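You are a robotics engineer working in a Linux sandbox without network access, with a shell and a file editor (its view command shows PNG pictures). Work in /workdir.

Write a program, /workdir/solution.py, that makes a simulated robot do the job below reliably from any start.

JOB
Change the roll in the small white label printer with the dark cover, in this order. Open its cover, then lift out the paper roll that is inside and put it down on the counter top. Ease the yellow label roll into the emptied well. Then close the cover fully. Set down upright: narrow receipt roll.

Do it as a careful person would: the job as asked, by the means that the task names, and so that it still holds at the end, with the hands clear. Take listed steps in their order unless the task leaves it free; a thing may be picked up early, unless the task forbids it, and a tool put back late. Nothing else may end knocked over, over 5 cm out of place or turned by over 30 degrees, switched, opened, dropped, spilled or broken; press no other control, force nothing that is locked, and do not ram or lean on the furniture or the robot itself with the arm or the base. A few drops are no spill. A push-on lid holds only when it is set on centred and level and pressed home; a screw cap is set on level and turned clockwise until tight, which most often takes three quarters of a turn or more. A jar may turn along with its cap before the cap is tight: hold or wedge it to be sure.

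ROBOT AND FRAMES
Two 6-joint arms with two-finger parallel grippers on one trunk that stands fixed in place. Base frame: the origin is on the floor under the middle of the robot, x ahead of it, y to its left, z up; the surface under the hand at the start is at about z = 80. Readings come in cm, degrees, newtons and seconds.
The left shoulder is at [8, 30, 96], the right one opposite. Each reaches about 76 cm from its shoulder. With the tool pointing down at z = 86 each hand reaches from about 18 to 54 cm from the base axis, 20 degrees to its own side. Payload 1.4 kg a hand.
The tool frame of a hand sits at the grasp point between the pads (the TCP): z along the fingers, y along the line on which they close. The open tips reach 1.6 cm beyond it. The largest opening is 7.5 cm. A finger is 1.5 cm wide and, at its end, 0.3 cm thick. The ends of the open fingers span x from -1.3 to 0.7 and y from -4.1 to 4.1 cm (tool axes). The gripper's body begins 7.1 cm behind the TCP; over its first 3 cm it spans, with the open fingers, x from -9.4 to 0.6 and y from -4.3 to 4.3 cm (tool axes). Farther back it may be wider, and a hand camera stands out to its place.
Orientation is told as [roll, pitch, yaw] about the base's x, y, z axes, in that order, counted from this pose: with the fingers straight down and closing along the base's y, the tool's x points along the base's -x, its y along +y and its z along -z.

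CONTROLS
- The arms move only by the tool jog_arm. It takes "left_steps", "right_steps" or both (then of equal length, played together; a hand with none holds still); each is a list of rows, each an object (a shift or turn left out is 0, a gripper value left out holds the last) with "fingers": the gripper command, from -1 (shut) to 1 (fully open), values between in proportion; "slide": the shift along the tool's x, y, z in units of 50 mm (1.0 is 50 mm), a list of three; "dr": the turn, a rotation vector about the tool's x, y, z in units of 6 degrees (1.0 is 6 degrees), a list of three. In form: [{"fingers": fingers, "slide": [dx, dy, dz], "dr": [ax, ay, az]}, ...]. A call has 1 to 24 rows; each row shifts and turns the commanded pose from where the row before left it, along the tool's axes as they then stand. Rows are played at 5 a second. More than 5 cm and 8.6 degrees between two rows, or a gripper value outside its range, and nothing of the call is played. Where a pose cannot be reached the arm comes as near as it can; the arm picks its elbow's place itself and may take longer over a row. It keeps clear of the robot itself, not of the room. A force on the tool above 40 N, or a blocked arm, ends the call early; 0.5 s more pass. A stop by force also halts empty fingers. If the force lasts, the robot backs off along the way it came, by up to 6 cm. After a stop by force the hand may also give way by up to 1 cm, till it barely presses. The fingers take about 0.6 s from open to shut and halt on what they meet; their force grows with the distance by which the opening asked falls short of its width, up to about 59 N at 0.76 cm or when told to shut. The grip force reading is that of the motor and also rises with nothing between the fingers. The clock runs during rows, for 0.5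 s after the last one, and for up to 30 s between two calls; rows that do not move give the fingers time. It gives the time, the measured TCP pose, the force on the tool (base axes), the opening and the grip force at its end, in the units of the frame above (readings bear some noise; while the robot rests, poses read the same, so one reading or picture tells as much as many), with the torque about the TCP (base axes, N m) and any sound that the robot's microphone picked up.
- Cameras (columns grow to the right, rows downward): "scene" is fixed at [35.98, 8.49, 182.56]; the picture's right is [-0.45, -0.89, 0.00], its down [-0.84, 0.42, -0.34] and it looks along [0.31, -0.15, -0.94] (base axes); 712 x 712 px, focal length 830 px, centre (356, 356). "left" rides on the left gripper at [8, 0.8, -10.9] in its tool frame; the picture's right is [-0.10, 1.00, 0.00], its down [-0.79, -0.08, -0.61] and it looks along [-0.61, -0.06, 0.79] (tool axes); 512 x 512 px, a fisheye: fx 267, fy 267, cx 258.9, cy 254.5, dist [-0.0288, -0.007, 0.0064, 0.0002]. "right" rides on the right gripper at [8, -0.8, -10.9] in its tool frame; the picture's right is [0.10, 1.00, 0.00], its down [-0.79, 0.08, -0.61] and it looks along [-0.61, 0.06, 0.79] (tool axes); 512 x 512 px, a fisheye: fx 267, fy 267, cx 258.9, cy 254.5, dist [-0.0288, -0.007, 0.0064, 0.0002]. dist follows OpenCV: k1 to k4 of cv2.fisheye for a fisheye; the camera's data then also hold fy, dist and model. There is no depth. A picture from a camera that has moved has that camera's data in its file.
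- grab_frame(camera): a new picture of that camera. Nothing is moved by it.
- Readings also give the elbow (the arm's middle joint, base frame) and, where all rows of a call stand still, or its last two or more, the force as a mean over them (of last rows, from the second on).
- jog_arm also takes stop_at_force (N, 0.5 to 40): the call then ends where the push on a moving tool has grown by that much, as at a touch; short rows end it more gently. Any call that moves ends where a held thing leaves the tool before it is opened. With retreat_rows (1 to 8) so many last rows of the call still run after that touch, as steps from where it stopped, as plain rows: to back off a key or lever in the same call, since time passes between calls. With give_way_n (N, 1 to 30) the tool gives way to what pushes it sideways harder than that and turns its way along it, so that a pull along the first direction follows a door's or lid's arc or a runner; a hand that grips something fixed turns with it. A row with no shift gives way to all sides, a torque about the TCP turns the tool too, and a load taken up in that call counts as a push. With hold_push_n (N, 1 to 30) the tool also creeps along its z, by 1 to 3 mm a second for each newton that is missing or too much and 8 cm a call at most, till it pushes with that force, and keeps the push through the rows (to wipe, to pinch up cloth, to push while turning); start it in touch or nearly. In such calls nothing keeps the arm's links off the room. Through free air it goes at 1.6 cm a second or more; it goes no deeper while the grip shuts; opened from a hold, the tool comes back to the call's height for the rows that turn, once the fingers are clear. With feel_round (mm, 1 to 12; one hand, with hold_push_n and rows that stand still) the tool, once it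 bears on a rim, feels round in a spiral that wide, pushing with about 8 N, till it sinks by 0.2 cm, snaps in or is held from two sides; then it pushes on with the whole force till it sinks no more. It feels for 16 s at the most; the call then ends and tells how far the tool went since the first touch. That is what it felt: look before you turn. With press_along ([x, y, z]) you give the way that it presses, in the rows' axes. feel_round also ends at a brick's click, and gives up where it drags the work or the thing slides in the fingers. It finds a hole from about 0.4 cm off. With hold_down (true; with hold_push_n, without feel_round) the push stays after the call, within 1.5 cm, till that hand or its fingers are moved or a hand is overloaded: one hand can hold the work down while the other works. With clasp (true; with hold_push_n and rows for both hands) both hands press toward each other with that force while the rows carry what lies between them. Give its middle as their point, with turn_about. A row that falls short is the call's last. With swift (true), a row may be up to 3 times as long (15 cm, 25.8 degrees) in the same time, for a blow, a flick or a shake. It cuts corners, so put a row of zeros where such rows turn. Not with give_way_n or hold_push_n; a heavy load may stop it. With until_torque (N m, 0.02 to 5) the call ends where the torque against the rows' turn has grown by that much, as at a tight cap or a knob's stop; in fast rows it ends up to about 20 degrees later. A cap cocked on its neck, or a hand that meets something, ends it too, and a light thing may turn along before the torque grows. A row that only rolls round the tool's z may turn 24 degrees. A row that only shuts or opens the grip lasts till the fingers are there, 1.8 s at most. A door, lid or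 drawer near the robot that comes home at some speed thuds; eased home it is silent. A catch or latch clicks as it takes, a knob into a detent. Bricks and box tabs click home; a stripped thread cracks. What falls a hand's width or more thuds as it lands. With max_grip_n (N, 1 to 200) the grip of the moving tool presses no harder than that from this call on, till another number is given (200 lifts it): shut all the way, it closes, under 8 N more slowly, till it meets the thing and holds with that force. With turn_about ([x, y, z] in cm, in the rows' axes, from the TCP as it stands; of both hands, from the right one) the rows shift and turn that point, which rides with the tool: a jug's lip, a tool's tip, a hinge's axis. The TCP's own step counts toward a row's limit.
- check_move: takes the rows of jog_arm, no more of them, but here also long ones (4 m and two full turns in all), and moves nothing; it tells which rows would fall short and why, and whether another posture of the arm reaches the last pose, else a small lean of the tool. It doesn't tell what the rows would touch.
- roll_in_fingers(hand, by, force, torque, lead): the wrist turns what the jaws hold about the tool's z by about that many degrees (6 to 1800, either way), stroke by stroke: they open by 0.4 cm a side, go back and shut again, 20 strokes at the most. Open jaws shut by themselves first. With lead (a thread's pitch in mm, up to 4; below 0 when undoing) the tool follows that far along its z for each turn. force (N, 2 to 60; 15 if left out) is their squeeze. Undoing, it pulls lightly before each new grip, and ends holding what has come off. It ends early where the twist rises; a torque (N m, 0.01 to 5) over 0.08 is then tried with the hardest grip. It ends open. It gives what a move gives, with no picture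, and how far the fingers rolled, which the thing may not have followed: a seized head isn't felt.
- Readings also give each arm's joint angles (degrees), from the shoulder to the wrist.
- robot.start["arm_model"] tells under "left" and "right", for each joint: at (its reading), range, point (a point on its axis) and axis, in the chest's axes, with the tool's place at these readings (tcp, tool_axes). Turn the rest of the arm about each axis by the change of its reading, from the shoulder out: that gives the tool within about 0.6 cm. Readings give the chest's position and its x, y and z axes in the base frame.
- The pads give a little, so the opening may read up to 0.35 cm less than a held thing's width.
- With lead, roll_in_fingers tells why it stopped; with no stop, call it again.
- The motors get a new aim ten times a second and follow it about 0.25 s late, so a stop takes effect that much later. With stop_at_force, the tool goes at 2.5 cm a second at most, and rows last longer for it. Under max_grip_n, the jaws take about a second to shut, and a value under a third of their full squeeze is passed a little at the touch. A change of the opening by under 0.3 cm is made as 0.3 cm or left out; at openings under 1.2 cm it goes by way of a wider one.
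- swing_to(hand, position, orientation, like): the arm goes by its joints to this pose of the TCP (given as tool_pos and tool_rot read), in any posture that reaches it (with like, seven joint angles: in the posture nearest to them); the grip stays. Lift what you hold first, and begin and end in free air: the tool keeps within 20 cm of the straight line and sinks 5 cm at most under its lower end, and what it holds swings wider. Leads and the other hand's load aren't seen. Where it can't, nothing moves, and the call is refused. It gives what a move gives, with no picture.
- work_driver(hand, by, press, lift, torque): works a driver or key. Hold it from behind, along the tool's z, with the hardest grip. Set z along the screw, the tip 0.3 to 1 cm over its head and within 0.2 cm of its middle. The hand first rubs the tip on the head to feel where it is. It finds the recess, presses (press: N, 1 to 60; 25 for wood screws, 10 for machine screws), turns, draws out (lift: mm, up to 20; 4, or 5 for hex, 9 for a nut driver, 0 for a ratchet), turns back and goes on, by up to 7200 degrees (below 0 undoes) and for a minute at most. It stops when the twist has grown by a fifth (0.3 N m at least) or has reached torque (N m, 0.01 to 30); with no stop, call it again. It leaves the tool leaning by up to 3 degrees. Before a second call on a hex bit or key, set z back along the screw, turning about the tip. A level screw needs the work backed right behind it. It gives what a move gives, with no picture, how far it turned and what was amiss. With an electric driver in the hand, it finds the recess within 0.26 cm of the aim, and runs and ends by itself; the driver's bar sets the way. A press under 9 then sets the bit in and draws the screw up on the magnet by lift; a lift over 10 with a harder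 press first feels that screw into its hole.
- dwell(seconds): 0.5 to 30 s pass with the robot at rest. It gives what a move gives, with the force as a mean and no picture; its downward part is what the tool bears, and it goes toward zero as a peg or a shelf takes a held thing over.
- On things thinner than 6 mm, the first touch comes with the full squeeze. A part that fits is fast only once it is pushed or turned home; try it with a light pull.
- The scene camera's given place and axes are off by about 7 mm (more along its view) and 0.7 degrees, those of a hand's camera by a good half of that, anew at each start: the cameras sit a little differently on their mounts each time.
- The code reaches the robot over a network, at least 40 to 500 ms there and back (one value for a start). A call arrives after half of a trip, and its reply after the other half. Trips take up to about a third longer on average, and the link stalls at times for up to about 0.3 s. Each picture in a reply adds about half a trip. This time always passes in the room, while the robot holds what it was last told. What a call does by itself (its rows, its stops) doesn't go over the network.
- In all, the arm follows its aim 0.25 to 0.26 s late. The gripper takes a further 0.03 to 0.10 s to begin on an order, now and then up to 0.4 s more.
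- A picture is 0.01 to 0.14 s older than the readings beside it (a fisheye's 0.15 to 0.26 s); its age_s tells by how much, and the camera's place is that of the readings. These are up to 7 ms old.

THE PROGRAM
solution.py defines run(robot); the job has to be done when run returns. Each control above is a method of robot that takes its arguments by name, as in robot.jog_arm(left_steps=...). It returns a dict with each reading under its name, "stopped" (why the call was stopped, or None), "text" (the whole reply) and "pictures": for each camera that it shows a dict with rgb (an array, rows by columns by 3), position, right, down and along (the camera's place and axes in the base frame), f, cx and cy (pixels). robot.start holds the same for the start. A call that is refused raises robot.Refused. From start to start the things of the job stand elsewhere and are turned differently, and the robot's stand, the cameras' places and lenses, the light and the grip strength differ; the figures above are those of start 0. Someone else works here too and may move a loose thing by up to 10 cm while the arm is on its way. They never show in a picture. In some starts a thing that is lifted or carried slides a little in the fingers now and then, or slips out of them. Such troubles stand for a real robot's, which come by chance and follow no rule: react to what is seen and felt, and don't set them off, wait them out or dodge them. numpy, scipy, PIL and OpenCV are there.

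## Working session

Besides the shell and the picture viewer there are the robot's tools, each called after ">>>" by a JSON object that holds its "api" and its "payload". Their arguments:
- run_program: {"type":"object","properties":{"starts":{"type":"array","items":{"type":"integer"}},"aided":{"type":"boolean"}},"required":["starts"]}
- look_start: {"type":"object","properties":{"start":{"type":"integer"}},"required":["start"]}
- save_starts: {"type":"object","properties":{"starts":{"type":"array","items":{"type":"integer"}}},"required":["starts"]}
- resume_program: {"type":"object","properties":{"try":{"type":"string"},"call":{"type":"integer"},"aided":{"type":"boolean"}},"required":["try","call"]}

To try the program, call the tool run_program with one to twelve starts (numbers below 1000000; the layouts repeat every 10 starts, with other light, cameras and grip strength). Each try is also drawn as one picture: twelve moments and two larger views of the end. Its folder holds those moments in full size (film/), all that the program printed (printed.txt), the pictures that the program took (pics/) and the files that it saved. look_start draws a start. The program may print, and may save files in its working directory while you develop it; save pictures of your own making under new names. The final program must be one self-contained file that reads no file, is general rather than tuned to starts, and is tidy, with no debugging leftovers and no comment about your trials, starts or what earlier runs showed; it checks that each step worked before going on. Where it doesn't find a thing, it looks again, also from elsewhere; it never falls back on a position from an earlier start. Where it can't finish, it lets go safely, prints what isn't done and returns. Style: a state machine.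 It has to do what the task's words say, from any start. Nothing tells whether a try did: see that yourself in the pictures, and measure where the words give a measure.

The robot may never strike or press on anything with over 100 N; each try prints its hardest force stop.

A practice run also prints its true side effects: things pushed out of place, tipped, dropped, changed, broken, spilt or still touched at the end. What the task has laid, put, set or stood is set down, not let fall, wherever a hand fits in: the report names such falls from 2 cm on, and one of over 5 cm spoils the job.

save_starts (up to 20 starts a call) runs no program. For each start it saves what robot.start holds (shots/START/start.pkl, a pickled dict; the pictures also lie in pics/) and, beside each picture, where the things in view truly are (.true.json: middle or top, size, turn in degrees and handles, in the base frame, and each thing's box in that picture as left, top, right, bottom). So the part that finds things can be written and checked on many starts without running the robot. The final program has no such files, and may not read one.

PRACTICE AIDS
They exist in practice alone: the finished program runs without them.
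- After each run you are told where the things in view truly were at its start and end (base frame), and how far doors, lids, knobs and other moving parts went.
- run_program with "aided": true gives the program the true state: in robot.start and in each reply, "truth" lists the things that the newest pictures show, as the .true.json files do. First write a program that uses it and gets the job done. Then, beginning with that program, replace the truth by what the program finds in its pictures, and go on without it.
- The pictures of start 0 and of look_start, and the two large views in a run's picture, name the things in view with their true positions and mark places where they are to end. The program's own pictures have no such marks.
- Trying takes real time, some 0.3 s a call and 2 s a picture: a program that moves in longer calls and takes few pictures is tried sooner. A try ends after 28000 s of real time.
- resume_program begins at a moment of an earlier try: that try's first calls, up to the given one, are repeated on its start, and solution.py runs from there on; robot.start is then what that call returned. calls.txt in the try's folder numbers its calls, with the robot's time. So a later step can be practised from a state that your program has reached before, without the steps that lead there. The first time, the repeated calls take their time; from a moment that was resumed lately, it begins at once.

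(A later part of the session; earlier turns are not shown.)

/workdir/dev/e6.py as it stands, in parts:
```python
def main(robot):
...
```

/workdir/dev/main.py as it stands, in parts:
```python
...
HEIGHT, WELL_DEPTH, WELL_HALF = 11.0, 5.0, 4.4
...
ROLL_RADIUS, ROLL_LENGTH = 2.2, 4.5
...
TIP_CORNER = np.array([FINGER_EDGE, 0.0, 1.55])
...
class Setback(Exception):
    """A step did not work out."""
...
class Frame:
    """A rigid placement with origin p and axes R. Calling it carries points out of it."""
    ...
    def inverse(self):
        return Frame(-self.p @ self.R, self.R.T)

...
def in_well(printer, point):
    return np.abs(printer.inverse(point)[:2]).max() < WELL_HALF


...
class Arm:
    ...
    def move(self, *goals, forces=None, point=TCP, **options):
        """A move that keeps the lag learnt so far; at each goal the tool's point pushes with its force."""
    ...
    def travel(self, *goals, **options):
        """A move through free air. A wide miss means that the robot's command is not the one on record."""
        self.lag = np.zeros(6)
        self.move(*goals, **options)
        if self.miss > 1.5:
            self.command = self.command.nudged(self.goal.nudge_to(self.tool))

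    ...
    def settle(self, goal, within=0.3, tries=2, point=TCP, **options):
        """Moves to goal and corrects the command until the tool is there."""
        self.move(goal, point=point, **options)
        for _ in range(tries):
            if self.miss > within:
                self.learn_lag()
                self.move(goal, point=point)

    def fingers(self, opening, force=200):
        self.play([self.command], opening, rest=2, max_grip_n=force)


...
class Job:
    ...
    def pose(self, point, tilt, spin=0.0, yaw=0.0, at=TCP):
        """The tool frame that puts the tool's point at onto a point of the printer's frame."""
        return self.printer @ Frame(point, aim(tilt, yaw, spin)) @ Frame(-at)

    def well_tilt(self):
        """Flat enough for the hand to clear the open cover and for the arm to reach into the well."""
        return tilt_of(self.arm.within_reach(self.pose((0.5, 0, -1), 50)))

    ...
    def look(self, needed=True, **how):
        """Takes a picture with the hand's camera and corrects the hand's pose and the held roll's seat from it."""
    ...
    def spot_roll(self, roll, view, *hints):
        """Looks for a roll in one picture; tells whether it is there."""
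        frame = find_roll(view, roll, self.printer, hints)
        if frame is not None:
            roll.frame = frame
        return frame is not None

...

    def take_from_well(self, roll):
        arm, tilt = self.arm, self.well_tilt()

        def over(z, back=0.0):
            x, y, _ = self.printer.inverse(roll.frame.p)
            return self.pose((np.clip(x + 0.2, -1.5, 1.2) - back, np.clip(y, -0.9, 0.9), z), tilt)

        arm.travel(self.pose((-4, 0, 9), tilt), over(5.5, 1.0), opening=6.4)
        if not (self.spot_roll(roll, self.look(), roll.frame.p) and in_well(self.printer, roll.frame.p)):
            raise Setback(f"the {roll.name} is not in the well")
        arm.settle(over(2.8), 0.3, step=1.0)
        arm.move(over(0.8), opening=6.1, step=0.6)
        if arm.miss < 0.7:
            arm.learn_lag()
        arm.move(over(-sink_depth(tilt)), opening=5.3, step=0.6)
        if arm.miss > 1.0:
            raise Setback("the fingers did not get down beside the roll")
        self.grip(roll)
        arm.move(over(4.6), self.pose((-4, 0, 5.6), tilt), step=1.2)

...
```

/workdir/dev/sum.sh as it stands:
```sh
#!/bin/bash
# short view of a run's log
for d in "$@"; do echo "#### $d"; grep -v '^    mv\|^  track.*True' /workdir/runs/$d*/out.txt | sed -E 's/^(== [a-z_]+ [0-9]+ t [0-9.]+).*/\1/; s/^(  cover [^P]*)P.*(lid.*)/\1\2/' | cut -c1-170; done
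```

```bash
cd /workdir && dev/sum.sh 017_start6; awk '/== take_roll/{c++} c>=1&&c<=3' runs/017_start6/out.txt | cut -c1-200 | head -60
```

```text
#### 017_start6
== survey 0 t 0
  cover 0.3 0.52/29 lid -0.0
== pry_cover 5 t 6.7
  cover 11.3 0.64/35 lid 11.3
== swing_cover 16 t 18.9
  cover 84.7 0.66/46 lid 84.6
== take_roll 30 t 40.9
  spot 32 old roll hand True 0.95/35 [2.4 2.2 -2.8] up true [2.2 2.2 -2.8] tilt 0
  spot 34 old roll hand True 0.83/35 [2.4 2.2 -2.7] up true [2.2 2.2 -2.8] tilt 0
PRINT take_roll: the fingers did not get down beside the roll
== recover 37 t 50.4
== survey 39 t 53.9
  cover 84.6 0.60/42 lid 84.6
== take_roll 46 t 64.3
  spot 48 old roll hand True 0.82/37 [2.1 1.3 -2.7] up true [2.0 1.2 -2.8] tilt 0
  spot 50 old roll hand True 0.83/40 [2.2 1.3 -2.7] up true [2.0 1.2 -2.8] tilt 0
   ! 56 ['stopped in row 12 (right hand): the held thing left the tool; the commanded pose is now the measured one']
PRINT take_roll: the move was cut short (stopped in row 12 (right hand): the held thing left the tool; the commanded pose is now the measured one)
== recover 56 t 80.4
PRINT recover: the old roll is not in the fingers
== recover 56 t 80.4
== survey 58 t 83.0
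  cover 84.6 0.63/44 lid 84.6
== take_roll 63 t 88.1
  spot 65 old roll hand True 0.73/36 [-0.3 0.5 -2.7] up true [-0.4 0.6 -2.8] tilt 0
  spot 67 old roll hand True 1.00/36 [-0.3 0.5 -2.7] up true [-0.4 0.6 -2.8] tilt 0
== stand_roll 72 t 102.6
  spot 74 yellow roll scene True 0.90/54 [-16.7 -16.3 -8.8] up true [-16.8 -16.3 -8.8] tilt 0
  seat 77 [1.1 0.0 0.5] 50 -> None 0.43/18 None true [-23.7 21.4 -5.7] tilt 1
  track 77 False 0.92/24 [-0.8 -0.8 0.5 1.3 -1.4 -0.1]
  track 84 False 0.00/0 [-0.8 -0.8 0.5 1.3 -1.4 -0.1]
  spot 84 old roll hand True 0.83/50 [-22.5 22.6 -8.5] up true [-23.0 22.2 -8.8] tilt 0
== take_roll 84 t 116.6
  spot 86 yellow roll hand True 0.82/49 [-16.7 -16.3 -8.8] up true [-16.8 -16.3 -8.8] tilt 0
  spot 89 yellow roll hand True 0.85/51 [-16.7 -16.3 -8.7] up true [-16.8 -16.3 -8.8] tilt 0
  spot 91 yellow roll hand True 0.93/56 [-16.6 -16.2 -8.7] up true [-16.8 -16.3 -8.8] tilt 0
== load_roll 94 t 132.1
  seat 95 [0.9 0.0 0.6] 50 -> None 0.71/30 None true [-17.2 -16.2 -6.1] tilt 1
  seat 97 [0.9 0.0 0.6] 50 -> [0.9 0.0 0.5] 50 0.83/35 [-4.7 0.1 6.0] true [-5.1 0.4 6.0] tilt 2
  seat 100 [0.9 0.0 0.5] 50 -> [0.9 0.0 0.6] 51 0.86/36 [0.1 -0.1 3.5] true [0.1 0.1 3.5] tilt 0
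  spot 108 yellow roll hand True 0.88/36 [0.6 -0.0 -2.8] up true [0.4 -0.1 -2.8] tilt 0
  cover 84.6 0.63/44 lid 84.6
== draw_cover 110 t 152.2
  cover 2.8 0.56/31 lid 2.4
== latch_cover 116 t 168.7
   ! 124 ['heard: click']
  cover 0.3 0.57/32 lid -0.0
== check 127 t 182.1
  track 129 False 1.00/15 [-0.6 -0.8 0.5 0.9 -0.9 -0.3]
  spot 129 old roll hand True 0.93/56 [-22.7 22.3 -8.3] up true [-23.0 22.2 -8.8] tilt 0
PRINT The roll is changed and the cover is shut.
END P[62.0,-25.0,85.5]/0.0 W[39.0,1.6,82.2]/0 Y[62.4,-20.6,88.2]/0 lid -0.0 cpu 9 calls 130
== take_roll 30 t 40.9 P[62.0,-25.0,85.5]/0.0 W[64.2,-18.4,88.2]/0 Y[45.2,-36.9,82.2]/0 lid 84.6
    mv 31 tcp [-4.3 -0.1 8.8] tilt 49 miss [0.3 0.1 0.2] dev [-0.3 -0.2 0.2] lag [0.0 0.0 0.0] w 7.49 F [-8 -1 -3] 
  track 32 True 0.89/161 [-0.7 -0.9 0.6 1.3 -1.6 -0.1]
  spot 32 old roll hand True 0.95/35 [2.4 2.2 -2.8] up true [2.2 2.2 -2.8] tilt 0
    mv 33 tcp [0.1 0.9 5.4] tilt 50 miss [0.1 0.0 0.1] dev [-0.4 -0.1 0.1] lag [0.0 0.0 0.0] w 6.4 F [-9 -3 -2] 
  track 34 True 0.88/104 [-0.7 -0.7 0.6 1.3 -1.4 0.0]
  spot 34 old roll hand True 0.83/35 [2.4 2.2 -2.7] up true [2.2 2.2 -2.8] tilt 0
    mv 35 tcp [1.4 1.0 2.9] tilt 50 miss [-0.2 -0.1 -0.1] dev [0.1 0.2 0.7] lag [0.0 0.0 0.0] w 6.4 F [0 1 1] 
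    mv 36 tcp [1.5 1.0 1.2] tilt 51 miss [-0.3 -0.1 -0.4] dev [0.3 0.2 1.0] lag [0.0 0.0 0.0] w 6.11 F [-5 -1  1] 
    mv 37 tcp [1.7 0.9 -0.5] tilt 52 miss [-0.5 -0.0 -1.0] dev [0.7 0.2 2.0] lag [-0.2 -0.1 -0.3] w 5.41 F [-1  0  4] 
PRINT take_roll: the fingers did not get down beside the roll
== recover 37 t 50.4 P[62.0,-25.0,85.5]/0.0 W[64.1,-19.1,88.2]/0 Y[45.2,-36.9,82.2]/0 lid 84.6
    mv 38 tcp [1.6 0.6 -0.7] tilt 51 miss [-0.4 0.3 -0.9] dev [0.6 -0.2 1.8] lag [-0.2 -0.1 -0.3] w 6.2 F [-1  0  4] 
    mv 39 tcp [1.6 0.5 6.4] tilt 49 miss [0.0 0.0 1.6] dev [0.1 -0.0 -1.2] lag [0.0 0.0 0.0] w 6.2 F [ 0  0 -2] 
== survey 39 t 53.9 P[62.0,-25.0,85.5]/0.0 W[64.0,-19.3,88.2]/0 Y[45.2,-36.9,82.2]/0 lid 84.6
    mv 41 tcp [-25.4 -22.6 15.6] tilt 37 miss [0.4 -0.1 -0.6] dev [-0.2 0.1 0.2] lag [0.0 0.0 0.0] w 7.42 F [ 2  0 -1] 
    mv 43 tcp [-16.0 -1.9 15.0] tilt 47 miss [0.0 -0.1 -1.0] dev [-0.4 -0.1 0.9] lag [0.0 0.0 0.0] w 7.42 F [ 0 -1  0] 
  track 44 True 0.99/186 [-0.7 -1.0 0.6 1.2 -1.6 -0.1]
    mv 45 tcp [-10.4 -7.0 12.0] tilt 49 miss [0.4 0.0 -1.0] dev [-0.3 0.0 1.3] lag [0.0 0.0 0.0] w 7.42 F [-5  1 -3] 
  track 46 True 0.99/176 [-0.7 -0.9 0.6 1.0 -1.0 0.0]
  cover 84.6 0.60/42 P[62.0,-25.0,85.5]/0.0 W[64.0,-19.3,88.2]/0 Y[45.2,-36.9,82.2]/0 lid 84.6
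== take_roll 46 t 64.3 P[62.0,-25.0,85.5]/0.0 W[64.0,-19.3,88.2]/0 Y[45.2,-36.9,82.2]/0 lid 84.6
    mv 47 tcp [-4.5 -0.2 9.9] tilt 51 miss [0.4 0.2 -0.9] dev [-0.4 -0.3 1.3] lag [0.0 0.0 0.0] w 7.42 F [-4 -1  0] 
  track 48 True 0.89/159 [-0.8 -0.9 0.6 1.3 -1.6 0.2]
  spot 48 old roll hand True 0.82/37 [2.1 1.3 -2.7] up true [2.0 1.2 -2.8] tilt 0
    mv 49 tcp [0.2 0.8 7.1] tilt 52 miss [0.0 0.1 -1.6] dev [-0.4 -0.1 1.7] lag [0.0 0.0 0.0] w 6.4 F [-6 -2 -1] 
  track 50 True 0.87/118 [-0.8 -0.8 0.6 1.4 -1.5 0.1]
  spot 50 old roll hand True 0.83/40 [2.2 1.3 -2.7] up true [2.0 1.2 -2.8] tilt 0
    mv 51 tcp [1.4 1.0 3.1] tilt 51 miss [-0.2 -0.1 -0.3] dev [-0.1 0.1 0.5] lag [0.0 0.0 0.0] w 6.4 F [-4  0  1] 
    mv 52 tcp [1.0 0.9 2.7] tilt 50 miss [0.2 0.0 0.1] dev [0.4 0.1 0.6] lag [-0.2 -0.0 -0.3] w 6.4 F [2 0 1] 
    mv 53 tcp [1.2 1.0 0.8] tilt 50 miss [-0.0 -0.1 -0.0] dev [0.2 0.1 0.9] lag [-0.2 -0.0 -0.3] w 6.11 F [0 0 1] 
    mv 54 tcp [1.6 0.7 -0.9] tilt 51 miss [-0.4 0.2 -0.7] dev [0.6 -0.0 1.6] lag [-0.2 -0.1 -0.3] w 5.28 F [0 0 3] 
    mv 55 tcp [1.4 0.8 -1.5] tilt 51 miss [-0.2 0.1 -0.1] dev [0.4 0.1 1.0] lag [-0.2 -0.1 -0.3] w 4.32 F [0 0 1] 
   ! 56 ['stopped in row 12 (right hand): the held thing left the tool; the commanded pose is now the measured one']
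PRINT take_roll: the move was cut short (stopped in row 12 (right hand): the held thing left the tool; the commanded pose is now the measured one)
== recover 56 t 80.4 P[62.0,-25.0,85.5]/0.0 W[61.6,-20.0,88.2]/0 Y[45.2,-36.9,82.2]/0 lid 84.6
PRINT recover: the old roll is not in the fingers
== recover 56 t 80.4 P[62.0,-25.0,85.5]/0.0 W[61.6,-20.0,88.2]/0 Y[45.2,-36.9,82.2]/0 lid 84.6
    mv 57 tcp [-3.1 -0.1 4.9] tilt 50 miss [-0.9 0.1 0.7] dev [0.0 0.0 -0.0] lag [0.0 0.0 0.0] w 3.04 F [ 0 -1  0] 
    mv 58 tcp [-3.4 -0.2 7.6] tilt 49 miss [0.2 0.1 0.4] dev [-0.1 -0.1 -1.0] lag [0.0 0.0 0.0] w 3.04 F [ 1  1 -2] 
== survey 58 t 83.0 P[62.0,-25.0,85.5]/0.0 W[61.6,-20.0,88.2]/0 Y[45.2,-36.9,82.2]/0 lid 84.6
    mv 60 tcp [-16.0 -2.1 14.0] tilt 45 miss [-0.0 0.1 -0.0] dev [0.4 -0.1 0.0] lag [0.0 0.0 0.0] w 7.49 F [3 0 2] 
  track 61 True 0.99/186 [-0.7 -0.9 0.5 1.1 -1.6 -0.3]
    mv 62 tcp [-10.4 -7.1 10.9] tilt 47 miss [0.4 0.1 0.1] dev [-0.4 0.0 0.2] lag [0.0 0.0 0.0] w 7.49 F [-4  1  0] 
  track 63 True 1.00/184 [-0.7 -0.9 0.6 0.9 -1.1 -0.3]
  cover 84.6 0.63/44 P[62.0,-25.0,85.5]/0.0 W[61.6,-20.0,88.2]/0 Y[45.2,-36.9,82.2]/0 lid 84.6
== take_roll 63 t 88.1 P[62.0,-25.0,85.5]/0.0 W[61.6,-20.0,88.2]/0 Y[45.2,-36.9,82.2]/0 lid 84.6
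    mv 64 tcp [-4.4 -0.0 8.7] tilt 49 miss [0.4 0.0 0.3] dev [-0.3 -0.1 0.2] lag [0.0 0.0 0.0] w 7.49 F [-5 -2 -1] 
  track 65 True 0.89/161 [-0.7 -0.9 0.6 1.3 -1.6 -0.0]
  spot 65 old roll hand True 0.73/36 [-0.3 0.5 -2.7] up true [-0.4 0.6 -2.8] tilt 0
    mv 66 tcp [-1.2 0.5 5.5] tilt 50 miss [0.0 0.1 0.0] dev [-0.4 -0.1 0.1] lag [0.0 0.0 0.0] w 6.4 F [-9 -2 -2] 
  track 67 True 0.85/104 [-0.8 -0.8 0.5 1.3 -1.4 -0.1]
  spot 67 old roll hand True 1.00/36 [-0.3 0.5 -2.7] up true [-0.4 0.6 -2.8] tilt 0
    mv 68 tcp [-0.2 0.6 2.9] tilt 51 miss [0.0 -0.1 -0.1] dev [-0.1 0.1 0.7] lag [0.0 0.0 0.0] w 6.4 F [-6  0  2] 
    mv 69 tcp [-0.1 0.7 1.0] tilt 51 miss [-0.0 -0.1 -0.2] dev [0.0 0.2 0.8] lag [0.0 0.0 0.0] w 6.11 F [0 0 1] 
    mv 70 tcp [0.1 0.6 -0.9] tilt 51 miss [-0.2 -0.1 -0.7] dev [0.2 0.2 1.5] lag [-0.0 -0.1 -0.2] w 5.41 F [0 0 3] 
    mv 71 tcp [-0.0 0.5 -1.6] tilt 50 miss [-0.1 0.0 -0.0] dev [0.2 0.2 0.8] lag [-0.0 -0.1 -0.2] w 4.19 F [-3  0  1] 
    mv 72 tcp [-4.2 -0.1 4.8] tilt 49 miss [0.2 0.2 0.8] dev [-0.2 -0.1 -1.1] lag [-0.0 -0.1 -0.2] w 4.19 F [6 0 0] true [-4.5 -0.1 3.6] tilt 0
== stand_roll 72 t 102.6 P[62.0,-25.0,85.5]/0.0 W[57.5,-20.7,94.6]/0 Y[45.2,-36.9,82.2]/0 lid 84.6
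    mv 73 tcp [-14.1 -0.2 5.8] tilt 48 miss [0.1 0.1 0.2] dev [-0.2 -0.2 -0.6] lag [0.0 0.0 0.0] w 4.19 F [4 0 1] true [-14.5 -0.3 4.6] tilt 1
```

```bash
cd /workdir && python3 - <<'E'
s=open('dev/main.py').read()
s=s.replace("if self.miss > 1.5:\n            self.command","if self.miss > 2.5:\n            self.command")
a=s.index('    def take_from_well'); b=s.index('        arm.settle(over(2.8), 0.3, step=1.0)')
s=s[:a]+'''    def centre_in_well(self, roll):
        """Draws a roll away from the well's walls, with the fingertips resting on its top."""
        arm, tilt = self.arm, self.well_tilt()

        def on_top(place, lift=0.0):
            return self.pose((*place, ROLL_LENGTH - WELL_DEPTH + lift), tilt, at=TIP_CORNER)

        place, middle = self.printer.inverse(roll.frame.p)[:2], (-0.2, 0)
        arm.fingers(0)
        arm.settle(on_top(place, 1.2), 0.3, point=TIP_CORNER, step=1.0)
        arm.move(on_top(place), on_top(middle), forces=[-2 * Z] * 2, point=TIP_CORNER, step=0.5)
        arm.move(on_top(middle, 2.5), step=1.0, rest=0)
        roll.frame = Frame(self.printer((*middle, -3)), roll.frame.R)

    def take_from_well(self, roll):
        arm, tilt = self.arm, self.well_tilt()

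        def over(z, back=0.0):
            x, y, _ = self.printer.inverse(roll.frame.p)
            return self.pose((np.clip(x + 0.2, -1.5, 1.2) - back, np.clip(y, -0.9, 0.9), z), tilt)

        arm.travel(self.pose((-4, 0, 9), tilt), opening=6.4)
        for pulls in range(3):
            arm.travel(over(5.5, 1.0), opening=6.4)
            if not (self.spot_roll(roll, self.look(), roll.frame.p) and in_well(self.printer, roll.frame.p)):
                raise Setback(f"the {roll.name} is not in the well")
            if pulls == 2 or np.all(np.abs(self.printer.inverse(roll.frame.p)[:2]) < (1.2, 0.7)):
                break
            self.centre_in_well(roll)
'''+s[b:]
open('dev/main.py','w').write(s)
E
cat dev/main.py dev/wrap.py > solution.py
```

```text
(no output)
```

>>> {"api": "run_program", "payload": {"starts": [6,7,8,9], "aided": true}}

```text
start 6: the program ran to its end; ended at 143 s after 99 calls; force stops 0; side effects: none; picture: runs/018_start6/film.png
truly, at the start (base frame, cm): label printer lid middle [60.6, -20.6, 92.2], turned to -0.0 degrees (shut 0.0, open 79.0); narrow receipt roll middle [62.0, -20.6, 88.2], turned 90.0 degrees; sales counter top top [54.5, 20.0, 80.0], turned -90.0 degrees; yellow label roll middle [45.2, -36.9, 82.2], turned -126.0 degrees; label printer well top [62.0, -20.6, 86.0], turned -90.0 degrees; bundle of void invoices middle [33.5, 32.0, 80.3], turned -90.0 degrees; label printer print key middle [55.8, -31.4, 91.7], slid to -0.0 (shut 0.0, open 0.4); label printer middle [62.0, -25.0, 85.5], turned -90.0 degrees; banknote counter start key middle [59.3, 47.6, 95.7], slid to -0.0 (shut 0.0, open 0.4); label printer power switch middle [67.5, -32.9, 91.5], turned to -7.0 degrees (shut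 -7.0, open 7.0); uv note checker middle [66.8, 30.0, 87.0], turned -90.0 degrees; wad of banknotes middle [32.5, 58.0, 80.5], turned -90.0 degrees; uv note checker power switch middle [69.7, 23.0, 94.5], turned to -7.0 degrees (shut -7.0, open 7.0); receipt printer lid middle [66.1, 6.9, 90.2], turned to -0.0 degrees (shut 0.0, open 79.0); receipt printer print key middle [62.3, -2.9, 89.7], slid to -0.0 (shut 0.0, open 0.4); fresh ribbon cassette middle [30.5, -64.0, 81.4], turned -90.0 degrees
truly, at the end (base frame, cm): label printer lid middle [60.6, -20.6, 92.2], turned to -0.0 degrees (shut 0.0, open 79.0); narrow receipt roll middle [39.3, 1.2, 82.2], turned 132.0 degrees; sales counter top top [54.5, 20.0, 80.0], turned -90.0 degrees; yellow label roll middle [60.2, -22.7, 88.2], turned -113.0 degrees; label printer well top [62.0, -20.6, 86.0], turned -90.0 degrees; bundle of void invoices middle [33.5, 32.0, 80.3], turned -90.0 degrees; receipt printer print key middle [62.3, -2.9, 89.7], slid to -0.0 (shut 0.0, open 0.4); banknote counter start key middle [59.3, 47.6, 95.7], slid to -0.0 (shut 0.0, open 0.4); receipt printer lid middle [66.1, 6.9, 90.2], turned to -0.0 degrees (shut 0.0, open 79.0); uv note checker middle [66.8, 30.0, 87.0], turned -90.0 degrees; wad of banknotes middle [32.5, 58.0, 80.5], turned -90.0 degrees; uv note checker power switch middle [69.7, 23.0, 94.5], turned to -7.0 degrees (shut -7.0, open 7.0); receipt printer middle [67.5, 3.0, 84.5], turned -90.0 degrees; receipt printer power switch middle [72.0, -4.4, 89.5], turned to -7.0 degrees (shut -7.0, open 7.0); sales counter second upper drawer middle [37.9, 53.5, 61.9], slid to 0.0 (shut 0.0, open 28.5); label printer print key middle [55.8, -31.4, 91.8], slid to -0.0 (shut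 0.0, open 0.4)
truly, parts that move: label printer lid turns from 0 (shut) to 79 (open) degrees: -0 at the start, -0 to 83.9 on the way, -0 at the end; label printer print key slides from 0 (shut) to 4 (open) mm: -0 at the start, -0 to -0 on the way, -0 at the end; banknote counter start key slides from 0 (shut) to 4 (open) mm: -0 at the start, -0 to -0 on the way, -0 at the end; label printer power switch turns from -7 (shut) to 7 (open) degrees: -7 at the start, -7 to -7 on the way, -7 at the end; uv note checker power switch turns from -7 (shut) to 7 (open) degrees: -7 at the start, -7 to -7 on the way, -7 at the end; receipt printer lid turns from 0 (shut) to 79 (open) degrees: -0 at the start, -0 to -0 on the way, -0 at the end; receipt printer print key slides from 0 (shut) to 4 (open) mm: -0 at the start, -0 to -0 on the way, -0 at the end; sales counter second upper drawer slides from 0 (shut) to 285 (open) mm: 0 at the start, 0 to 0 on the way, 0 at the end
The roll is changed and the cover is shut.

start 7: the program ran to its end; ended at 164 s after 115 calls; force stops 0; side effects: none; picture: runs/018_start7/film.png
truly, at the start (base frame, cm): label printer lid middle [60.6, -20.6, 92.2], turned to -0.0 degrees (shut 0.0, open 79.0); narrow receipt roll middle [62.0, -20.6, 88.2], turned 90.0 degrees; sales counter top top [54.5, 20.0, 80.0], turned -90.0 degrees; yellow label roll middle [32.9, -24.2, 82.2], turned 13.0 degrees; label printer well top [62.0, -20.6, 86.0], turned -90.0 degrees; bundle of void invoices middle [33.5, 32.0, 80.3], turned -90.0 degrees; label printer middle [62.0, -25.0, 85.5], turned -90.0 degrees; banknote counter start key middle [59.3, 47.6, 95.7], slid to -0.0 (shut 0.0, open 0.4); label printer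 power switch middle [67.5, -32.9, 91.5], turned to -7.0 degrees (shut -7.0, open 7.0); wad of banknotes middle [32.5, 58.0, 80.5], turned -90.0 degrees; uv note checker middle [66.8, 30.0, 87.0], turned -90.0 degrees; uv note checker power switch middle [69.7, 23.0, 94.5], turned to -7.0 degrees (shut -7.0, open 7.0); receipt printer lid middle [66.1, 6.9, 90.2], turned to -0.0 degrees (shut 0.0, open 79.0); receipt printer print key middle [62.3, -2.9, 89.7], slid to -0.0 (shut 0.0, open 0.4); fresh ribbon cassette middle [30.5, -64.0, 81.4], turned -90.0 degrees; dot matrix invoice printer lid middle [65.8, -57.8, 95.0], turned to -0.0 degrees (shut 0.0, open 79.0)
truly, at the end (base frame, cm): label printer lid middle [60.6, -20.6, 92.2], turned to -0.0 degrees (shut 0.0, open 79.0); narrow receipt roll middle [45.6, -8.9, 82.2], turned 119.0 degrees; sales counter top top [54.5, 20.0, 80.0], turned -90.0 degrees; label printer well top [62.0, -20.6, 86.0], turned -90.0 degrees; bundle of void invoices middle [33.5, 32.0, 80.3], turned -90.0 degrees; receipt printer print key middle [62.3, -2.9, 89.7], slid to -0.0 (shut 0.0, open 0.4); label printer print key middle [55.8, -31.4, 91.8], slid to -0.0 (shut 0.0, open 0.4); banknote counter start key middle [59.3, 47.6, 95.7], slid to -0.0 (shut 0.0, open 0.4); label printer middle [62.0, -25.0, 85.5], turned -90.0 degrees; receipt printer lid middle [66.1, 6.9, 90.2], turned to -0.0 degrees (shut 0.0, open 79.0); receipt printer power switch middle [72.0, -4.4, 89.5], turned to -7.0 degrees (shut -7.0, open 7.0); wad of banknotes middle [32.5, 58.0, 80.5], turned -90.0 degrees; uv note checker middle [66.8, 30.0, 87.0], turned -90.0 degrees; receipt printer middle [67.5, 3.0, 84.5], turned -90.0 degrees; uv note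 checker power switch middle [69.7, 23.0, 94.5], turned to -7.0 degrees (shut -7.0, open 7.0); label printer power switch middle [67.5, -32.9, 91.5], turned to -7.0 degrees (shut -7.0, open 7.0)
truly, parts that move: label printer lid turns from 0 (shut) to 79 (open) degrees: -0 at the start, -0 to 83.3 on the way, -0 at the end; banknote counter start key slides from 0 (shut) to 4 (open) mm: -0 at the start, -0 to -0 on the way, -0 at the end; label printer power switch turns from -7 (shut) to 7 (open) degrees: -7 at the start, -7 to -7 on the way, -7 at the end; uv note checker power switch turns from -7 (shut) to 7 (open) degrees: -7 at the start, -7 to -7 on the way, -7 at the end; receipt printer lid turns from 0 (shut) to 79 (open) degrees: -0 at the start, -0 to -0 on the way, -0 at the end; receipt printer print key slides from 0 (shut) to 4 (open) mm: -0 at the start, -0 to -0 on the way, -0 at the end; dot matrix invoice printer lid turns from 0 (shut) to 79 (open) degrees: -0 at the start, -0 to -0 on the way, -0 at the end; receipt printer power switch turns from -7 (shut) to 7 (open) degrees: -7 at the start, -7 to -7 on the way, -7 at the end
load_roll: the move was cut short (stopped in row 5 (right hand): the held thing left the tool; the commanded pose is now the measured one)
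recover: the yellow roll is not in the fingers
The roll is changed and the cover is shut.

start 8: the program ran to its end; ended at 139 s after 100 calls; force stops 0; side effects: none; picture: runs/018_start8/film.png
truly, at the start (base frame, cm): label printer lid middle [60.6, -20.6, 92.2], turned to -0.0 degrees (shut 0.0, open 79.0); narrow receipt roll middle [62.0, -20.6, 88.2], turned 90.0 degrees; sales counter top top [54.5, 20.0, 80.0], turned -90.0 degrees; yellow label roll middle [47.6, -30.2, 82.2], turned 14.0 degrees; label printer well top [62.0, -20.6, 86.0], turned -90.0 degrees; bundle of void invoices middle [33.5, 32.0, 80.3], turned -90.0 degrees; label printer print key middle [55.8, -31.4, 91.7], slid to -0.0 (shut 0.0, open 0.4); label printer middle [62.0, -25.0, 85.5], turned -90.0 degrees; banknote counter start key middle [59.3, 47.6, 95.7], slid to -0.0 (shut 0.0, open 0.4); label printer power switch middle [67.5, -32.9, 91.5], turned to -7.0 degrees (shut -7.0, open 7.0); wad of banknotes middle [32.5, 58.0, 80.5], turned -90.0 degrees; uv note checker middle [66.8, 30.0, 87.0], turned -90.0 degrees; uv note checker power switch middle [69.7, 23.0, 94.5], turned to -7.0 degrees (shut -7.0, open 7.0); receipt printer lid middle [66.1, 6.9, 90.2], turned to -0.0 degrees (shut 0.0, open 79.0); receipt printer print key middle [62.3, -2.9, 89.7], slid to -0.0 (shut 0.0, open 0.4); fresh ribbon cassette middle [30.5, -64.0, 81.4], turned -90.0 degrees
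truly, at the end (base frame, cm): label printer lid middle [60.6, -20.5, 92.2], turned to -0.0 degrees (shut 0.0, open 79.0); narrow receipt roll middle [39.6, -10.0, 82.2], turned 118.0 degrees; sales counter top top [54.5, 20.0, 80.0], turned -90.0 degrees; yellow label roll middle [62.4, -20.3, 88.2], turned 18.0 degrees; label printer well top [62.0, -20.5, 86.0], turned -90.0 degrees; bundle of void invoices middle [33.5, 32.0, 80.3], turned -90.0 degrees; receipt printer print key middle [62.3, -2.9, 89.7], slid to -0.0 (shut 0.0, open 0.4); banknote counter start key middle [59.3, 47.6, 95.7], slid to -0.0 (shut 0.0, open 0.4); label printer print key middle [55.8, -31.4, 91.8], slid to -0.0 (shut 0.0, open 0.4); wad of banknotes middle [32.5, 58.0, 80.5], turned -90.0 degrees; uv note checker middle [66.8, 30.0, 87.0], turned -90.0 degrees; label printer middle [62.0, -25.0, 85.5], turned -90.0 degrees; uv note checker power switch middle [69.7, 23.0, 94.5], turned to -7.0 degrees (shut -7.0, open 7.0); receipt printer lid middle [66.1, 6.9, 90.2], turned to -0.0 degrees (shut 0.0, open 79.0); receipt printer middle [67.5, 3.0, 84.5], turned -90.0 degrees; receipt printer power switch middle [72.0, -4.4, 89.5], turned to -7.0 degrees (shut -7.0, open 7.0)
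truly, parts that move: label printer lid turns from 0 (shut) to 79 (open) degrees: -0 at the start, -0 to 82.2 on the way, -0 at the end; label printer print key slides from 0 (shut) to 4 (open) mm: -0 at the start, -0 to -0 on the way, -0 at the end; banknote counter start key slides from 0 (shut) to 4 (open) mm: -0 at the start, -0 to -0 on the way, -0 at the end; label printer power switch turns from -7 (shut) to 7 (open) degrees: -7 at the start, -7 to -7 on the way, -7 at the end; uv note checker power switch turns from -7 (shut) to 7 (open) degrees: -7 at the start, -7 to -7 on the way, -7 at the end; receipt printer lid turns from 0 (shut) to 79 (open) degrees: -0 at the start, -0 to -0 on the way, -0 at the end; receipt printer print key slides from 0 (shut) to 4 (open) mm: -0 at the start, -0 to -0 on the way, -0 at the end; receipt printer power switch turns from -7 (shut) to 7 (open) degrees: -7 at the start, -7 to -7 on the way, -7 at the end
The roll is changed and the cover is shut.

start 9: the program ran to its end; ended at 162 s after 97 calls; force stops 0; side effects: none; picture: runs/018_start9/film.png
truly, at the start (base frame, cm): label printer lid middle [60.6, -25.6, 92.2], turned to -0.0 degrees (shut 0.0, open 79.0); narrow receipt roll middle [62.0, -25.6, 88.2], turned 90.0 degrees; sales counter top top [54.5, 15.0, 80.0], turned -90.0 degrees; yellow label roll middle [46.4, -19.1, 82.2], turned -130.0 degrees; label printer well top [62.0, -25.6, 86.0], turned -90.0 degrees; bundle of void invoices middle [33.5, 27.0, 80.3], turned -90.0 degrees; label printer print key middle [55.8, -36.4, 91.7], slid to -0.0 (shut 0.0, open 0.4); label printer middle [62.0, -30.0, 85.5], turned -90.0 degrees; banknote counter start key middle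 [59.3, 42.6, 95.7], slid to -0.0 (shut 0.0, open 0.4); wad of banknotes middle [32.5, 53.0, 80.5], turned -90.0 degrees; label printer power switch middle [67.5, -37.9, 91.5], turned to -7.0 degrees (shut -7.0, open 7.0); uv note checker middle [66.8, 25.0, 87.0], turned -90.0 degrees; receipt printer print key middle [62.3, -7.9, 89.7], slid to -0.0 (shut 0.0, open 0.4); uv note checker power switch middle [69.7, 18.0, 94.5], turned to -7.0 degrees (shut -7.0, open 7.0); banknote counter middle [67.5, 53.0, 90.5], turned -90.0 degrees; banknote counter power switch middle [75.0, 41.1, 95.5], turned to -7.0 degrees (shut -7.0, open 7.0)
truly, at the end (base frame, cm): label printer lid middle [60.6, -25.6, 92.2], turned to -0.0 degrees (shut 0.0, open 79.0); narrow receipt roll middle [42.2, 0.5, 82.2], turned 129.0 degrees; sales counter top top [54.5, 15.0, 80.0], turned -90.0 degrees; yellow label roll middle [62.3, -25.5, 88.2], turned -146.0 degrees; label printer well top [62.0, -25.6, 86.0], turned -90.0 degrees; bundle of void invoices middle [33.5, 27.0, 80.3], turned -90.0 degrees; receipt printer print key middle [62.3, -7.9, 89.7], slid to -0.0 (shut 0.0, open 0.4); banknote counter start key middle [59.3, 42.6, 95.7], slid to -0.0 (shut 0.0, open 0.4); receipt printer lid middle [66.1, 1.9, 90.2], turned to -0.0 degrees (shut 0.0, open 79.0); wad of banknotes middle [32.5, 53.0, 80.5], turned -90.0 degrees; receipt printer middle [67.5, -2.0, 84.5], turned -90.0 degrees; uv note checker middle [66.8, 25.0, 87.0], turned -90.0 degrees; uv note checker power switch middle [69.7, 18.0, 94.5], turned to -7.0 degrees (shut -7.0, open 7.0); receipt printer power switch middle [72.0, -9.4, 89.5], turned to -7.0 degrees (shut -7.0, open 7.0); banknote counter middle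 [67.5, 53.0, 90.5], turned -90.0 degrees; banknote counter power switch middle [75.0, 41.1, 95.5], turned to -7.0 degrees (shut -7.0, open 7.0)
truly, parts that move: label printer lid turns from 0 (shut) to 79 (open) degrees: -0 at the start, -0 to 83.7 on the way, -0 at the end; label printer print key slides from 0 (shut) to 4 (open) mm: -0 at the start, -0 to -0 on the way, -0 at the end; banknote counter start key slides from 0 (shut) to 4 (open) mm: -0 at the start, -0 to -0 on the way, -0 at the end; label printer power switch turns from -7 (shut) to 7 (open) degrees: -7 at the start, -7 to -7 on the way, -7 at the end; receipt printer print key slides from 0 (shut) to 4 (open) mm: -0 at the start, -0 to -0 on the way, -0 at the end; uv note checker power switch turns from -7 (shut) to 7 (open) degrees: -7 at the start, -7 to -7 on the way, -7 at the end; banknote counter power switch turns from -7 (shut) to 7 (open) degrees: -7 at the start, -7 to -7 on the way, -7 at the end; receipt printer power switch turns from -7 (shut) to 7 (open) degrees: -7 at the start, -7 to -7 on the way, -7 at the end
The roll is changed and the cover is shut.
```

```bash
cd /workdir && dev/sum.sh 018_start6 018_start7 | grep -v "^  cover"; grep -n -A22 "== load_roll" runs/018_start7/out.txt | cut -c1-230 | head -30
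```

```text
#### 018_start6
== survey 0 t 0
== pry_cover 5 t 6.8
== swing_cover 16 t 19.0
== take_roll 30 t 41.1
  spot 32 old roll hand True 0.88/35 [0.1 0.0 -2.7] up true [0.0 -0.1 -2.8] tilt 0
  spot 35 old roll hand True 0.95/36 [0.1 0.0 -2.7] up true [0.0 -0.1 -2.8] tilt 0
== stand_roll 40 t 56.5
  spot 42 yellow roll scene True 0.92/55 [-16.7 -16.3 -8.8] up true [-16.8 -16.3 -8.8] tilt 0
  seat 45 [0.9 -0.0 0.6] 50 -> None 0.48/20 None true [-23.4 21.1 -5.9] tilt 1
  track 45 False 0.84/27 [-0.8 -0.6 0.6 1.3 -1.4 0.1]
  track 52 False 0.00/0 [-0.8 -0.6 0.6 1.3 -1.4 0.1]
  spot 52 old roll hand True 0.80/48 [-22.4 22.4 -8.4] up true [-22.7 21.8 -8.8] tilt 0
== take_roll 52 t 70.7
  spot 54 yellow roll hand True 0.80/48 [-16.7 -16.3 -8.8] up true [-16.8 -16.3 -8.8] tilt 0
  spot 57 yellow roll hand True 0.85/51 [-16.7 -16.3 -8.7] up true [-16.8 -16.3 -8.8] tilt 0
  spot 59 yellow roll hand True 0.95/57 [-16.6 -16.2 -8.8] up true [-16.8 -16.3 -8.8] tilt 0
== load_roll 62 t 86.4
  seat 63 [1.1 0.0 0.4] 50 -> None 0.76/32 None true [-17.3 -16.6 -6.1] tilt 1
  seat 65 [1.1 0.0 0.4] 50 -> [1.2 0.0 0.4] 45 0.87/40 [-4.8 -0.1 5.9] true [-5.2 0.2 5.9] tilt 2
  seat 68 [1.2 0.0 0.4] 45 -> [1.2 0.0 0.4] 46 0.80/37 [-0.0 0.0 3.8] true [0.0 0.2 3.7] tilt 4
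  spot 76 yellow roll hand True 0.88/36 [0.6 0.0 -2.8] up true [0.4 -0.1 -2.8] tilt 0
== draw_cover 78 t 106.7
== latch_cover 84 t 122.8
   ! 93 ['heard: click']
== check 96 t 137.6
  track 98 False 1.00/25 [-0.6 -0.8 0.5 0.9 -0.9 -0.3]
  spot 98 old roll hand True 0.83/50 [-22.5 21.9 -8.3] up true [-22.7 21.8 -8.8] tilt 0
PRINT The roll is changed and the cover is shut.
END P[62.0,-25.0,85.5]/0.0 W[39.3,1.2,82.2]/0 Y[60.2,-22.7,88.2]/0 lid -0.0 cpu 5 calls 99
#### 018_start7
== survey 0 t 0
== pry_cover 5 t 6.9
== swing_cover 16 t 19.8
== take_roll 30 t 42.2
  spot 32 old roll hand True 0.92/36 [0.1 0.0 -2.7] up true [0.0 -0.1 -2.8] tilt 0
  spot 35 old roll hand True 0.97/37 [0.0 0.0 -2.7] up true [0.0 -0.1 -2.8] tilt 0
== stand_roll 40 t 58.0
  spot 42 yellow roll scene False 0.24/11 true [-29.1 -3.6 -8.8] tilt 0
  seat 45 [0.9 -0.0 0.5] 50 -> None 0.52/24 None true [-16.9 10.6 -5.8] tilt 2
  spot 52 old roll hand True 0.83/50 [-16.3 11.7 -8.7] up true [-16.4 11.7 -8.8] tilt 0
== take_roll 52 t 71.3
  spot 54 yellow roll hand True 0.75/45 [-28.8 -3.4 -9.3] up true [-29.1 -3.6 -8.8] tilt 0
  spot 57 yellow roll hand True 0.83/50 [-29.1 -3.6 -8.7] up true [-29.1 -3.6 -8.8] tilt 0
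  spot 59 yellow roll hand True 0.92/55 [-28.7 -3.7 -9.0] up true [-29.1 -3.6 -8.8] tilt 0
== load_roll 62 t 85.4
  seat 63 [0.7 0.0 0.6] 49 -> None 0.67/28 None true [-29.4 -3.8 -5.9] tilt 1
   ! 64 ['stopped in row 5 (right hand): the held thing left the tool; the commanded pose is now the measured one']
PRINT load_roll: the move was cut short (stopped in row 5 (right hand): the held thing left the tool; the commanded pose is now the measured one)
== recover 64 t 87.6
PRINT recover: the yellow roll is not in the fingers
== recover 64 t 87.6
== survey 66 t 90.6
== take_roll 71 t 95.9
  spot 73 yellow roll hand True 0.80/48 [-27.7 -3.3 -9.1] up true [-28.1 -3.6 -8.8] tilt 0
  spot 76 yellow roll hand True 0.80/48 [-27.8 -3.5 -9.0] up true [-28.1 -3.6 -8.8] tilt 0
  spot 78 yellow roll hand True 0.77/46 [-27.7 -3.5 -9.0] up true [-28.1 -3.6 -8.8] tilt 0
== load_roll 81 t 109.7
  seat 82 [0.8 -0.0 0.5] 50 -> None 0.76/32 None true [-28.4 -3.4 -5.9] tilt 1
  seat 84 [0.8 -0.0 0.5] 50 -> [0.9 -0.0 0.4] 49 0.86/36 [-4.5 0.1 6.1] true [-5.2 0.9 6.6] tilt 1
  seat 87 [0.9 -0.0 0.4] 49 -> [0.9 -0.0 0.3] 48 0.83/35 [-0.1 0.1 3.7] true [0.0 0.2 3.5] tilt 0
  spot 95 yellow roll hand True 0.90/37 [0.5 0.1 -2.7] up true [0.3 0.2 -2.8] tilt 0
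== draw_cover 97 t 130.9
== latch_cover 103 t 147.2
   ! 109 ['heard: click']
== check 112 t 158.8
  spot 114 old roll hand True 0.80/48 [-16.3 11.6 -8.8] up true [-16.4 11.7 -8.8] tilt 0
PRINT The roll is changed and the cover is shut.
END P[62.0,-25.0,85.5]/0.0 W[45.6,-8.9,82.2]/0 Y[62.3,-20.4,88.2]/0 lid -0.0 cpu 7 calls 115
75:== load_roll 62 t 85.4 P[62.0,-25.0,85.5]/0.0 W[45.6,-8.9,82.2]/0 Y[32.6,-24.4,85.1]/1 lid 83.3
76-  seat 63 [0.7 0.0 0.6] 49 -> None 0.67/28 None true [-29.4 -3.8 -5.9] tilt 1
77-  track 63 True 0.98/40 [-0.5 -2.0 -1.8 -4.5 3.0 0.7]
78-   ! 64 ['stopped in row 5 (right hand): the held thing left the tool; the commanded pose is now the measured one']
79-PRINT load_roll: the move was cut short (stopped in row 5 (right hand): the held thing left the tool; the commanded pose is now the measured one)
80-== recover 64 t 87.6 P[62.0,-25.0,85.5]/0.0 W[45.6,-8.9,82.2]/0 Y[33.9,-24.1,82.2]/0 lid 83.3
81-PRINT recover: the yellow roll is not in the fingers
82-== recover 64 t 87.6 P[62.0,-25.0,85.5]/0.0 W[45.6,-8.9,82.2]/0 Y[33.9,-24.1,82.2]/0 lid 83.3
83-    mv 65 tcp [-28.7 -3.9 3.2] tilt 49 miss [24.6 4.3 4.3] dev [-0.0 0.1 0.0] lag [0.0 0.0 0.0] w 3.09 F [1 0 1] 
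84-    mv 66 tcp [-28.7 -3.9 7.4] tilt 48 miss [0.0 -0.0 0.6] dev [0.0 0.0 -0.4] lag [0.0 0.0 0.0] w 3.09 F [ 0 -2 -4] 
85-== survey 66 t 90.6 P[62.0,-25.0,85.5]/0.0 W[45.6,-8.9,82.2]/0 Y[33.9,-24.1,82.2]/0 lid 83.3
86-    mv 68 tcp [-16.1 -2.0 13.8] tilt 45 miss [0.1 0.0 0.2] dev [-0.1 0.0 0.1] lag [0.0 0.0 0.0] w 7.51 F [-5  0 -3] 
87-  track 69 True 0.99/185 [-1.0 -1.0 -1.4 -4.1 3.9 0.7]
88-    mv 70 tcp [-9.9 -7.0 10.9] tilt 48 miss [-0.1 -0.0 0.1] dev [-0.3 0.1 -0.1] lag [0.0 0.0 0.0] w 7.51 F [-5  2 -2] 
89-  track 71 True 0.99/174 [-0.7 -0.4 -1.6 -2.3 4.5 0.3]
90-  cover 83.3 0.73/51 P[62.0,-25.0,85.5]/0.0 W[45.6,-8.9,82.2]/0 Y[33.9,-24.1,82.2]/0 lid 83.3
91-== take_roll 71 t 95.9 P[62.0,-25.0,85.5]/0.0 W[45.6,-8.9,82.2]/0 Y[33.9,-24.1,82.2]/0 lid 83.3
92-    mv 72 tcp [-29.0 -3.6 3.0] tilt 20 miss [0.2 -0.1 0.0] dev [0.2 0.2 -0.0] lag [0.0 0.0 0.0] w 7.51 F [2 0 0] 
93-  track 73 True 0.91/117 [-0.9 -1.4 -1.0 -3.7 3.6 1.1]
94-  spot 73 yellow roll hand True 0.80/48 [-27.7 -3.3 -9.1] up true [-28.1 -3.6 -8.8] tilt 0
95-    mv 75 tcp [-27.5 -3.1 0.3] tilt 50 miss [-0.1 -0.1 -0.3] dev [0.0 0.1 0.1] lag [0.0 0.0 0.0] w 7.51 F [ 3 -2  4] 
96-  track 76 True 0.93/113 [-0.7 -1.4 -2.0 -2.8 3.8 0.5]
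97-  spot 76 yellow roll hand True 0.80/48 [-27.8 -3.5 -9.0] up true [-28.1 -3.6 -8.8] tilt 0
--
104:== load_roll 81 t 109.7 P[62.0,-25.0,85.5]/0.0 W[45.6,-8.9,82.2]/0 Y[33.6,-24.0,85.0]/1 lid 83.3
105-  seat 82 [0.8 -0.0 0.5] 50 -> None 0.76/32 None true [-28.4 -3.4 -5.9] tilt 1
106-  track 82 True 0.94/46 [-0.4 -1.4 -2.0 -3.0 3.4 0.5]
107-    mv 83 tcp [-4.2 0.1 7.0] tilt 49 miss [0.3 -0.1 0.5] dev [-0.2 0.2 -0.0] lag [0.0 0.0 0.0] w 4.32 F [-6  0 -2] true [-5.2 0.9 6.6] tilt 1
108-  seat 84 [0.8 -0.0 0.5] 50 -> [0.9 -0.0 0.4] 49 0.86/36 [-4.5 0.1 6.1] true [-5.2 0.9 6.6] tilt 1
109-  track 84 True 0.94/139 [-1.0 -0.7 -1.5 -3.7 4.1 0.8]
```

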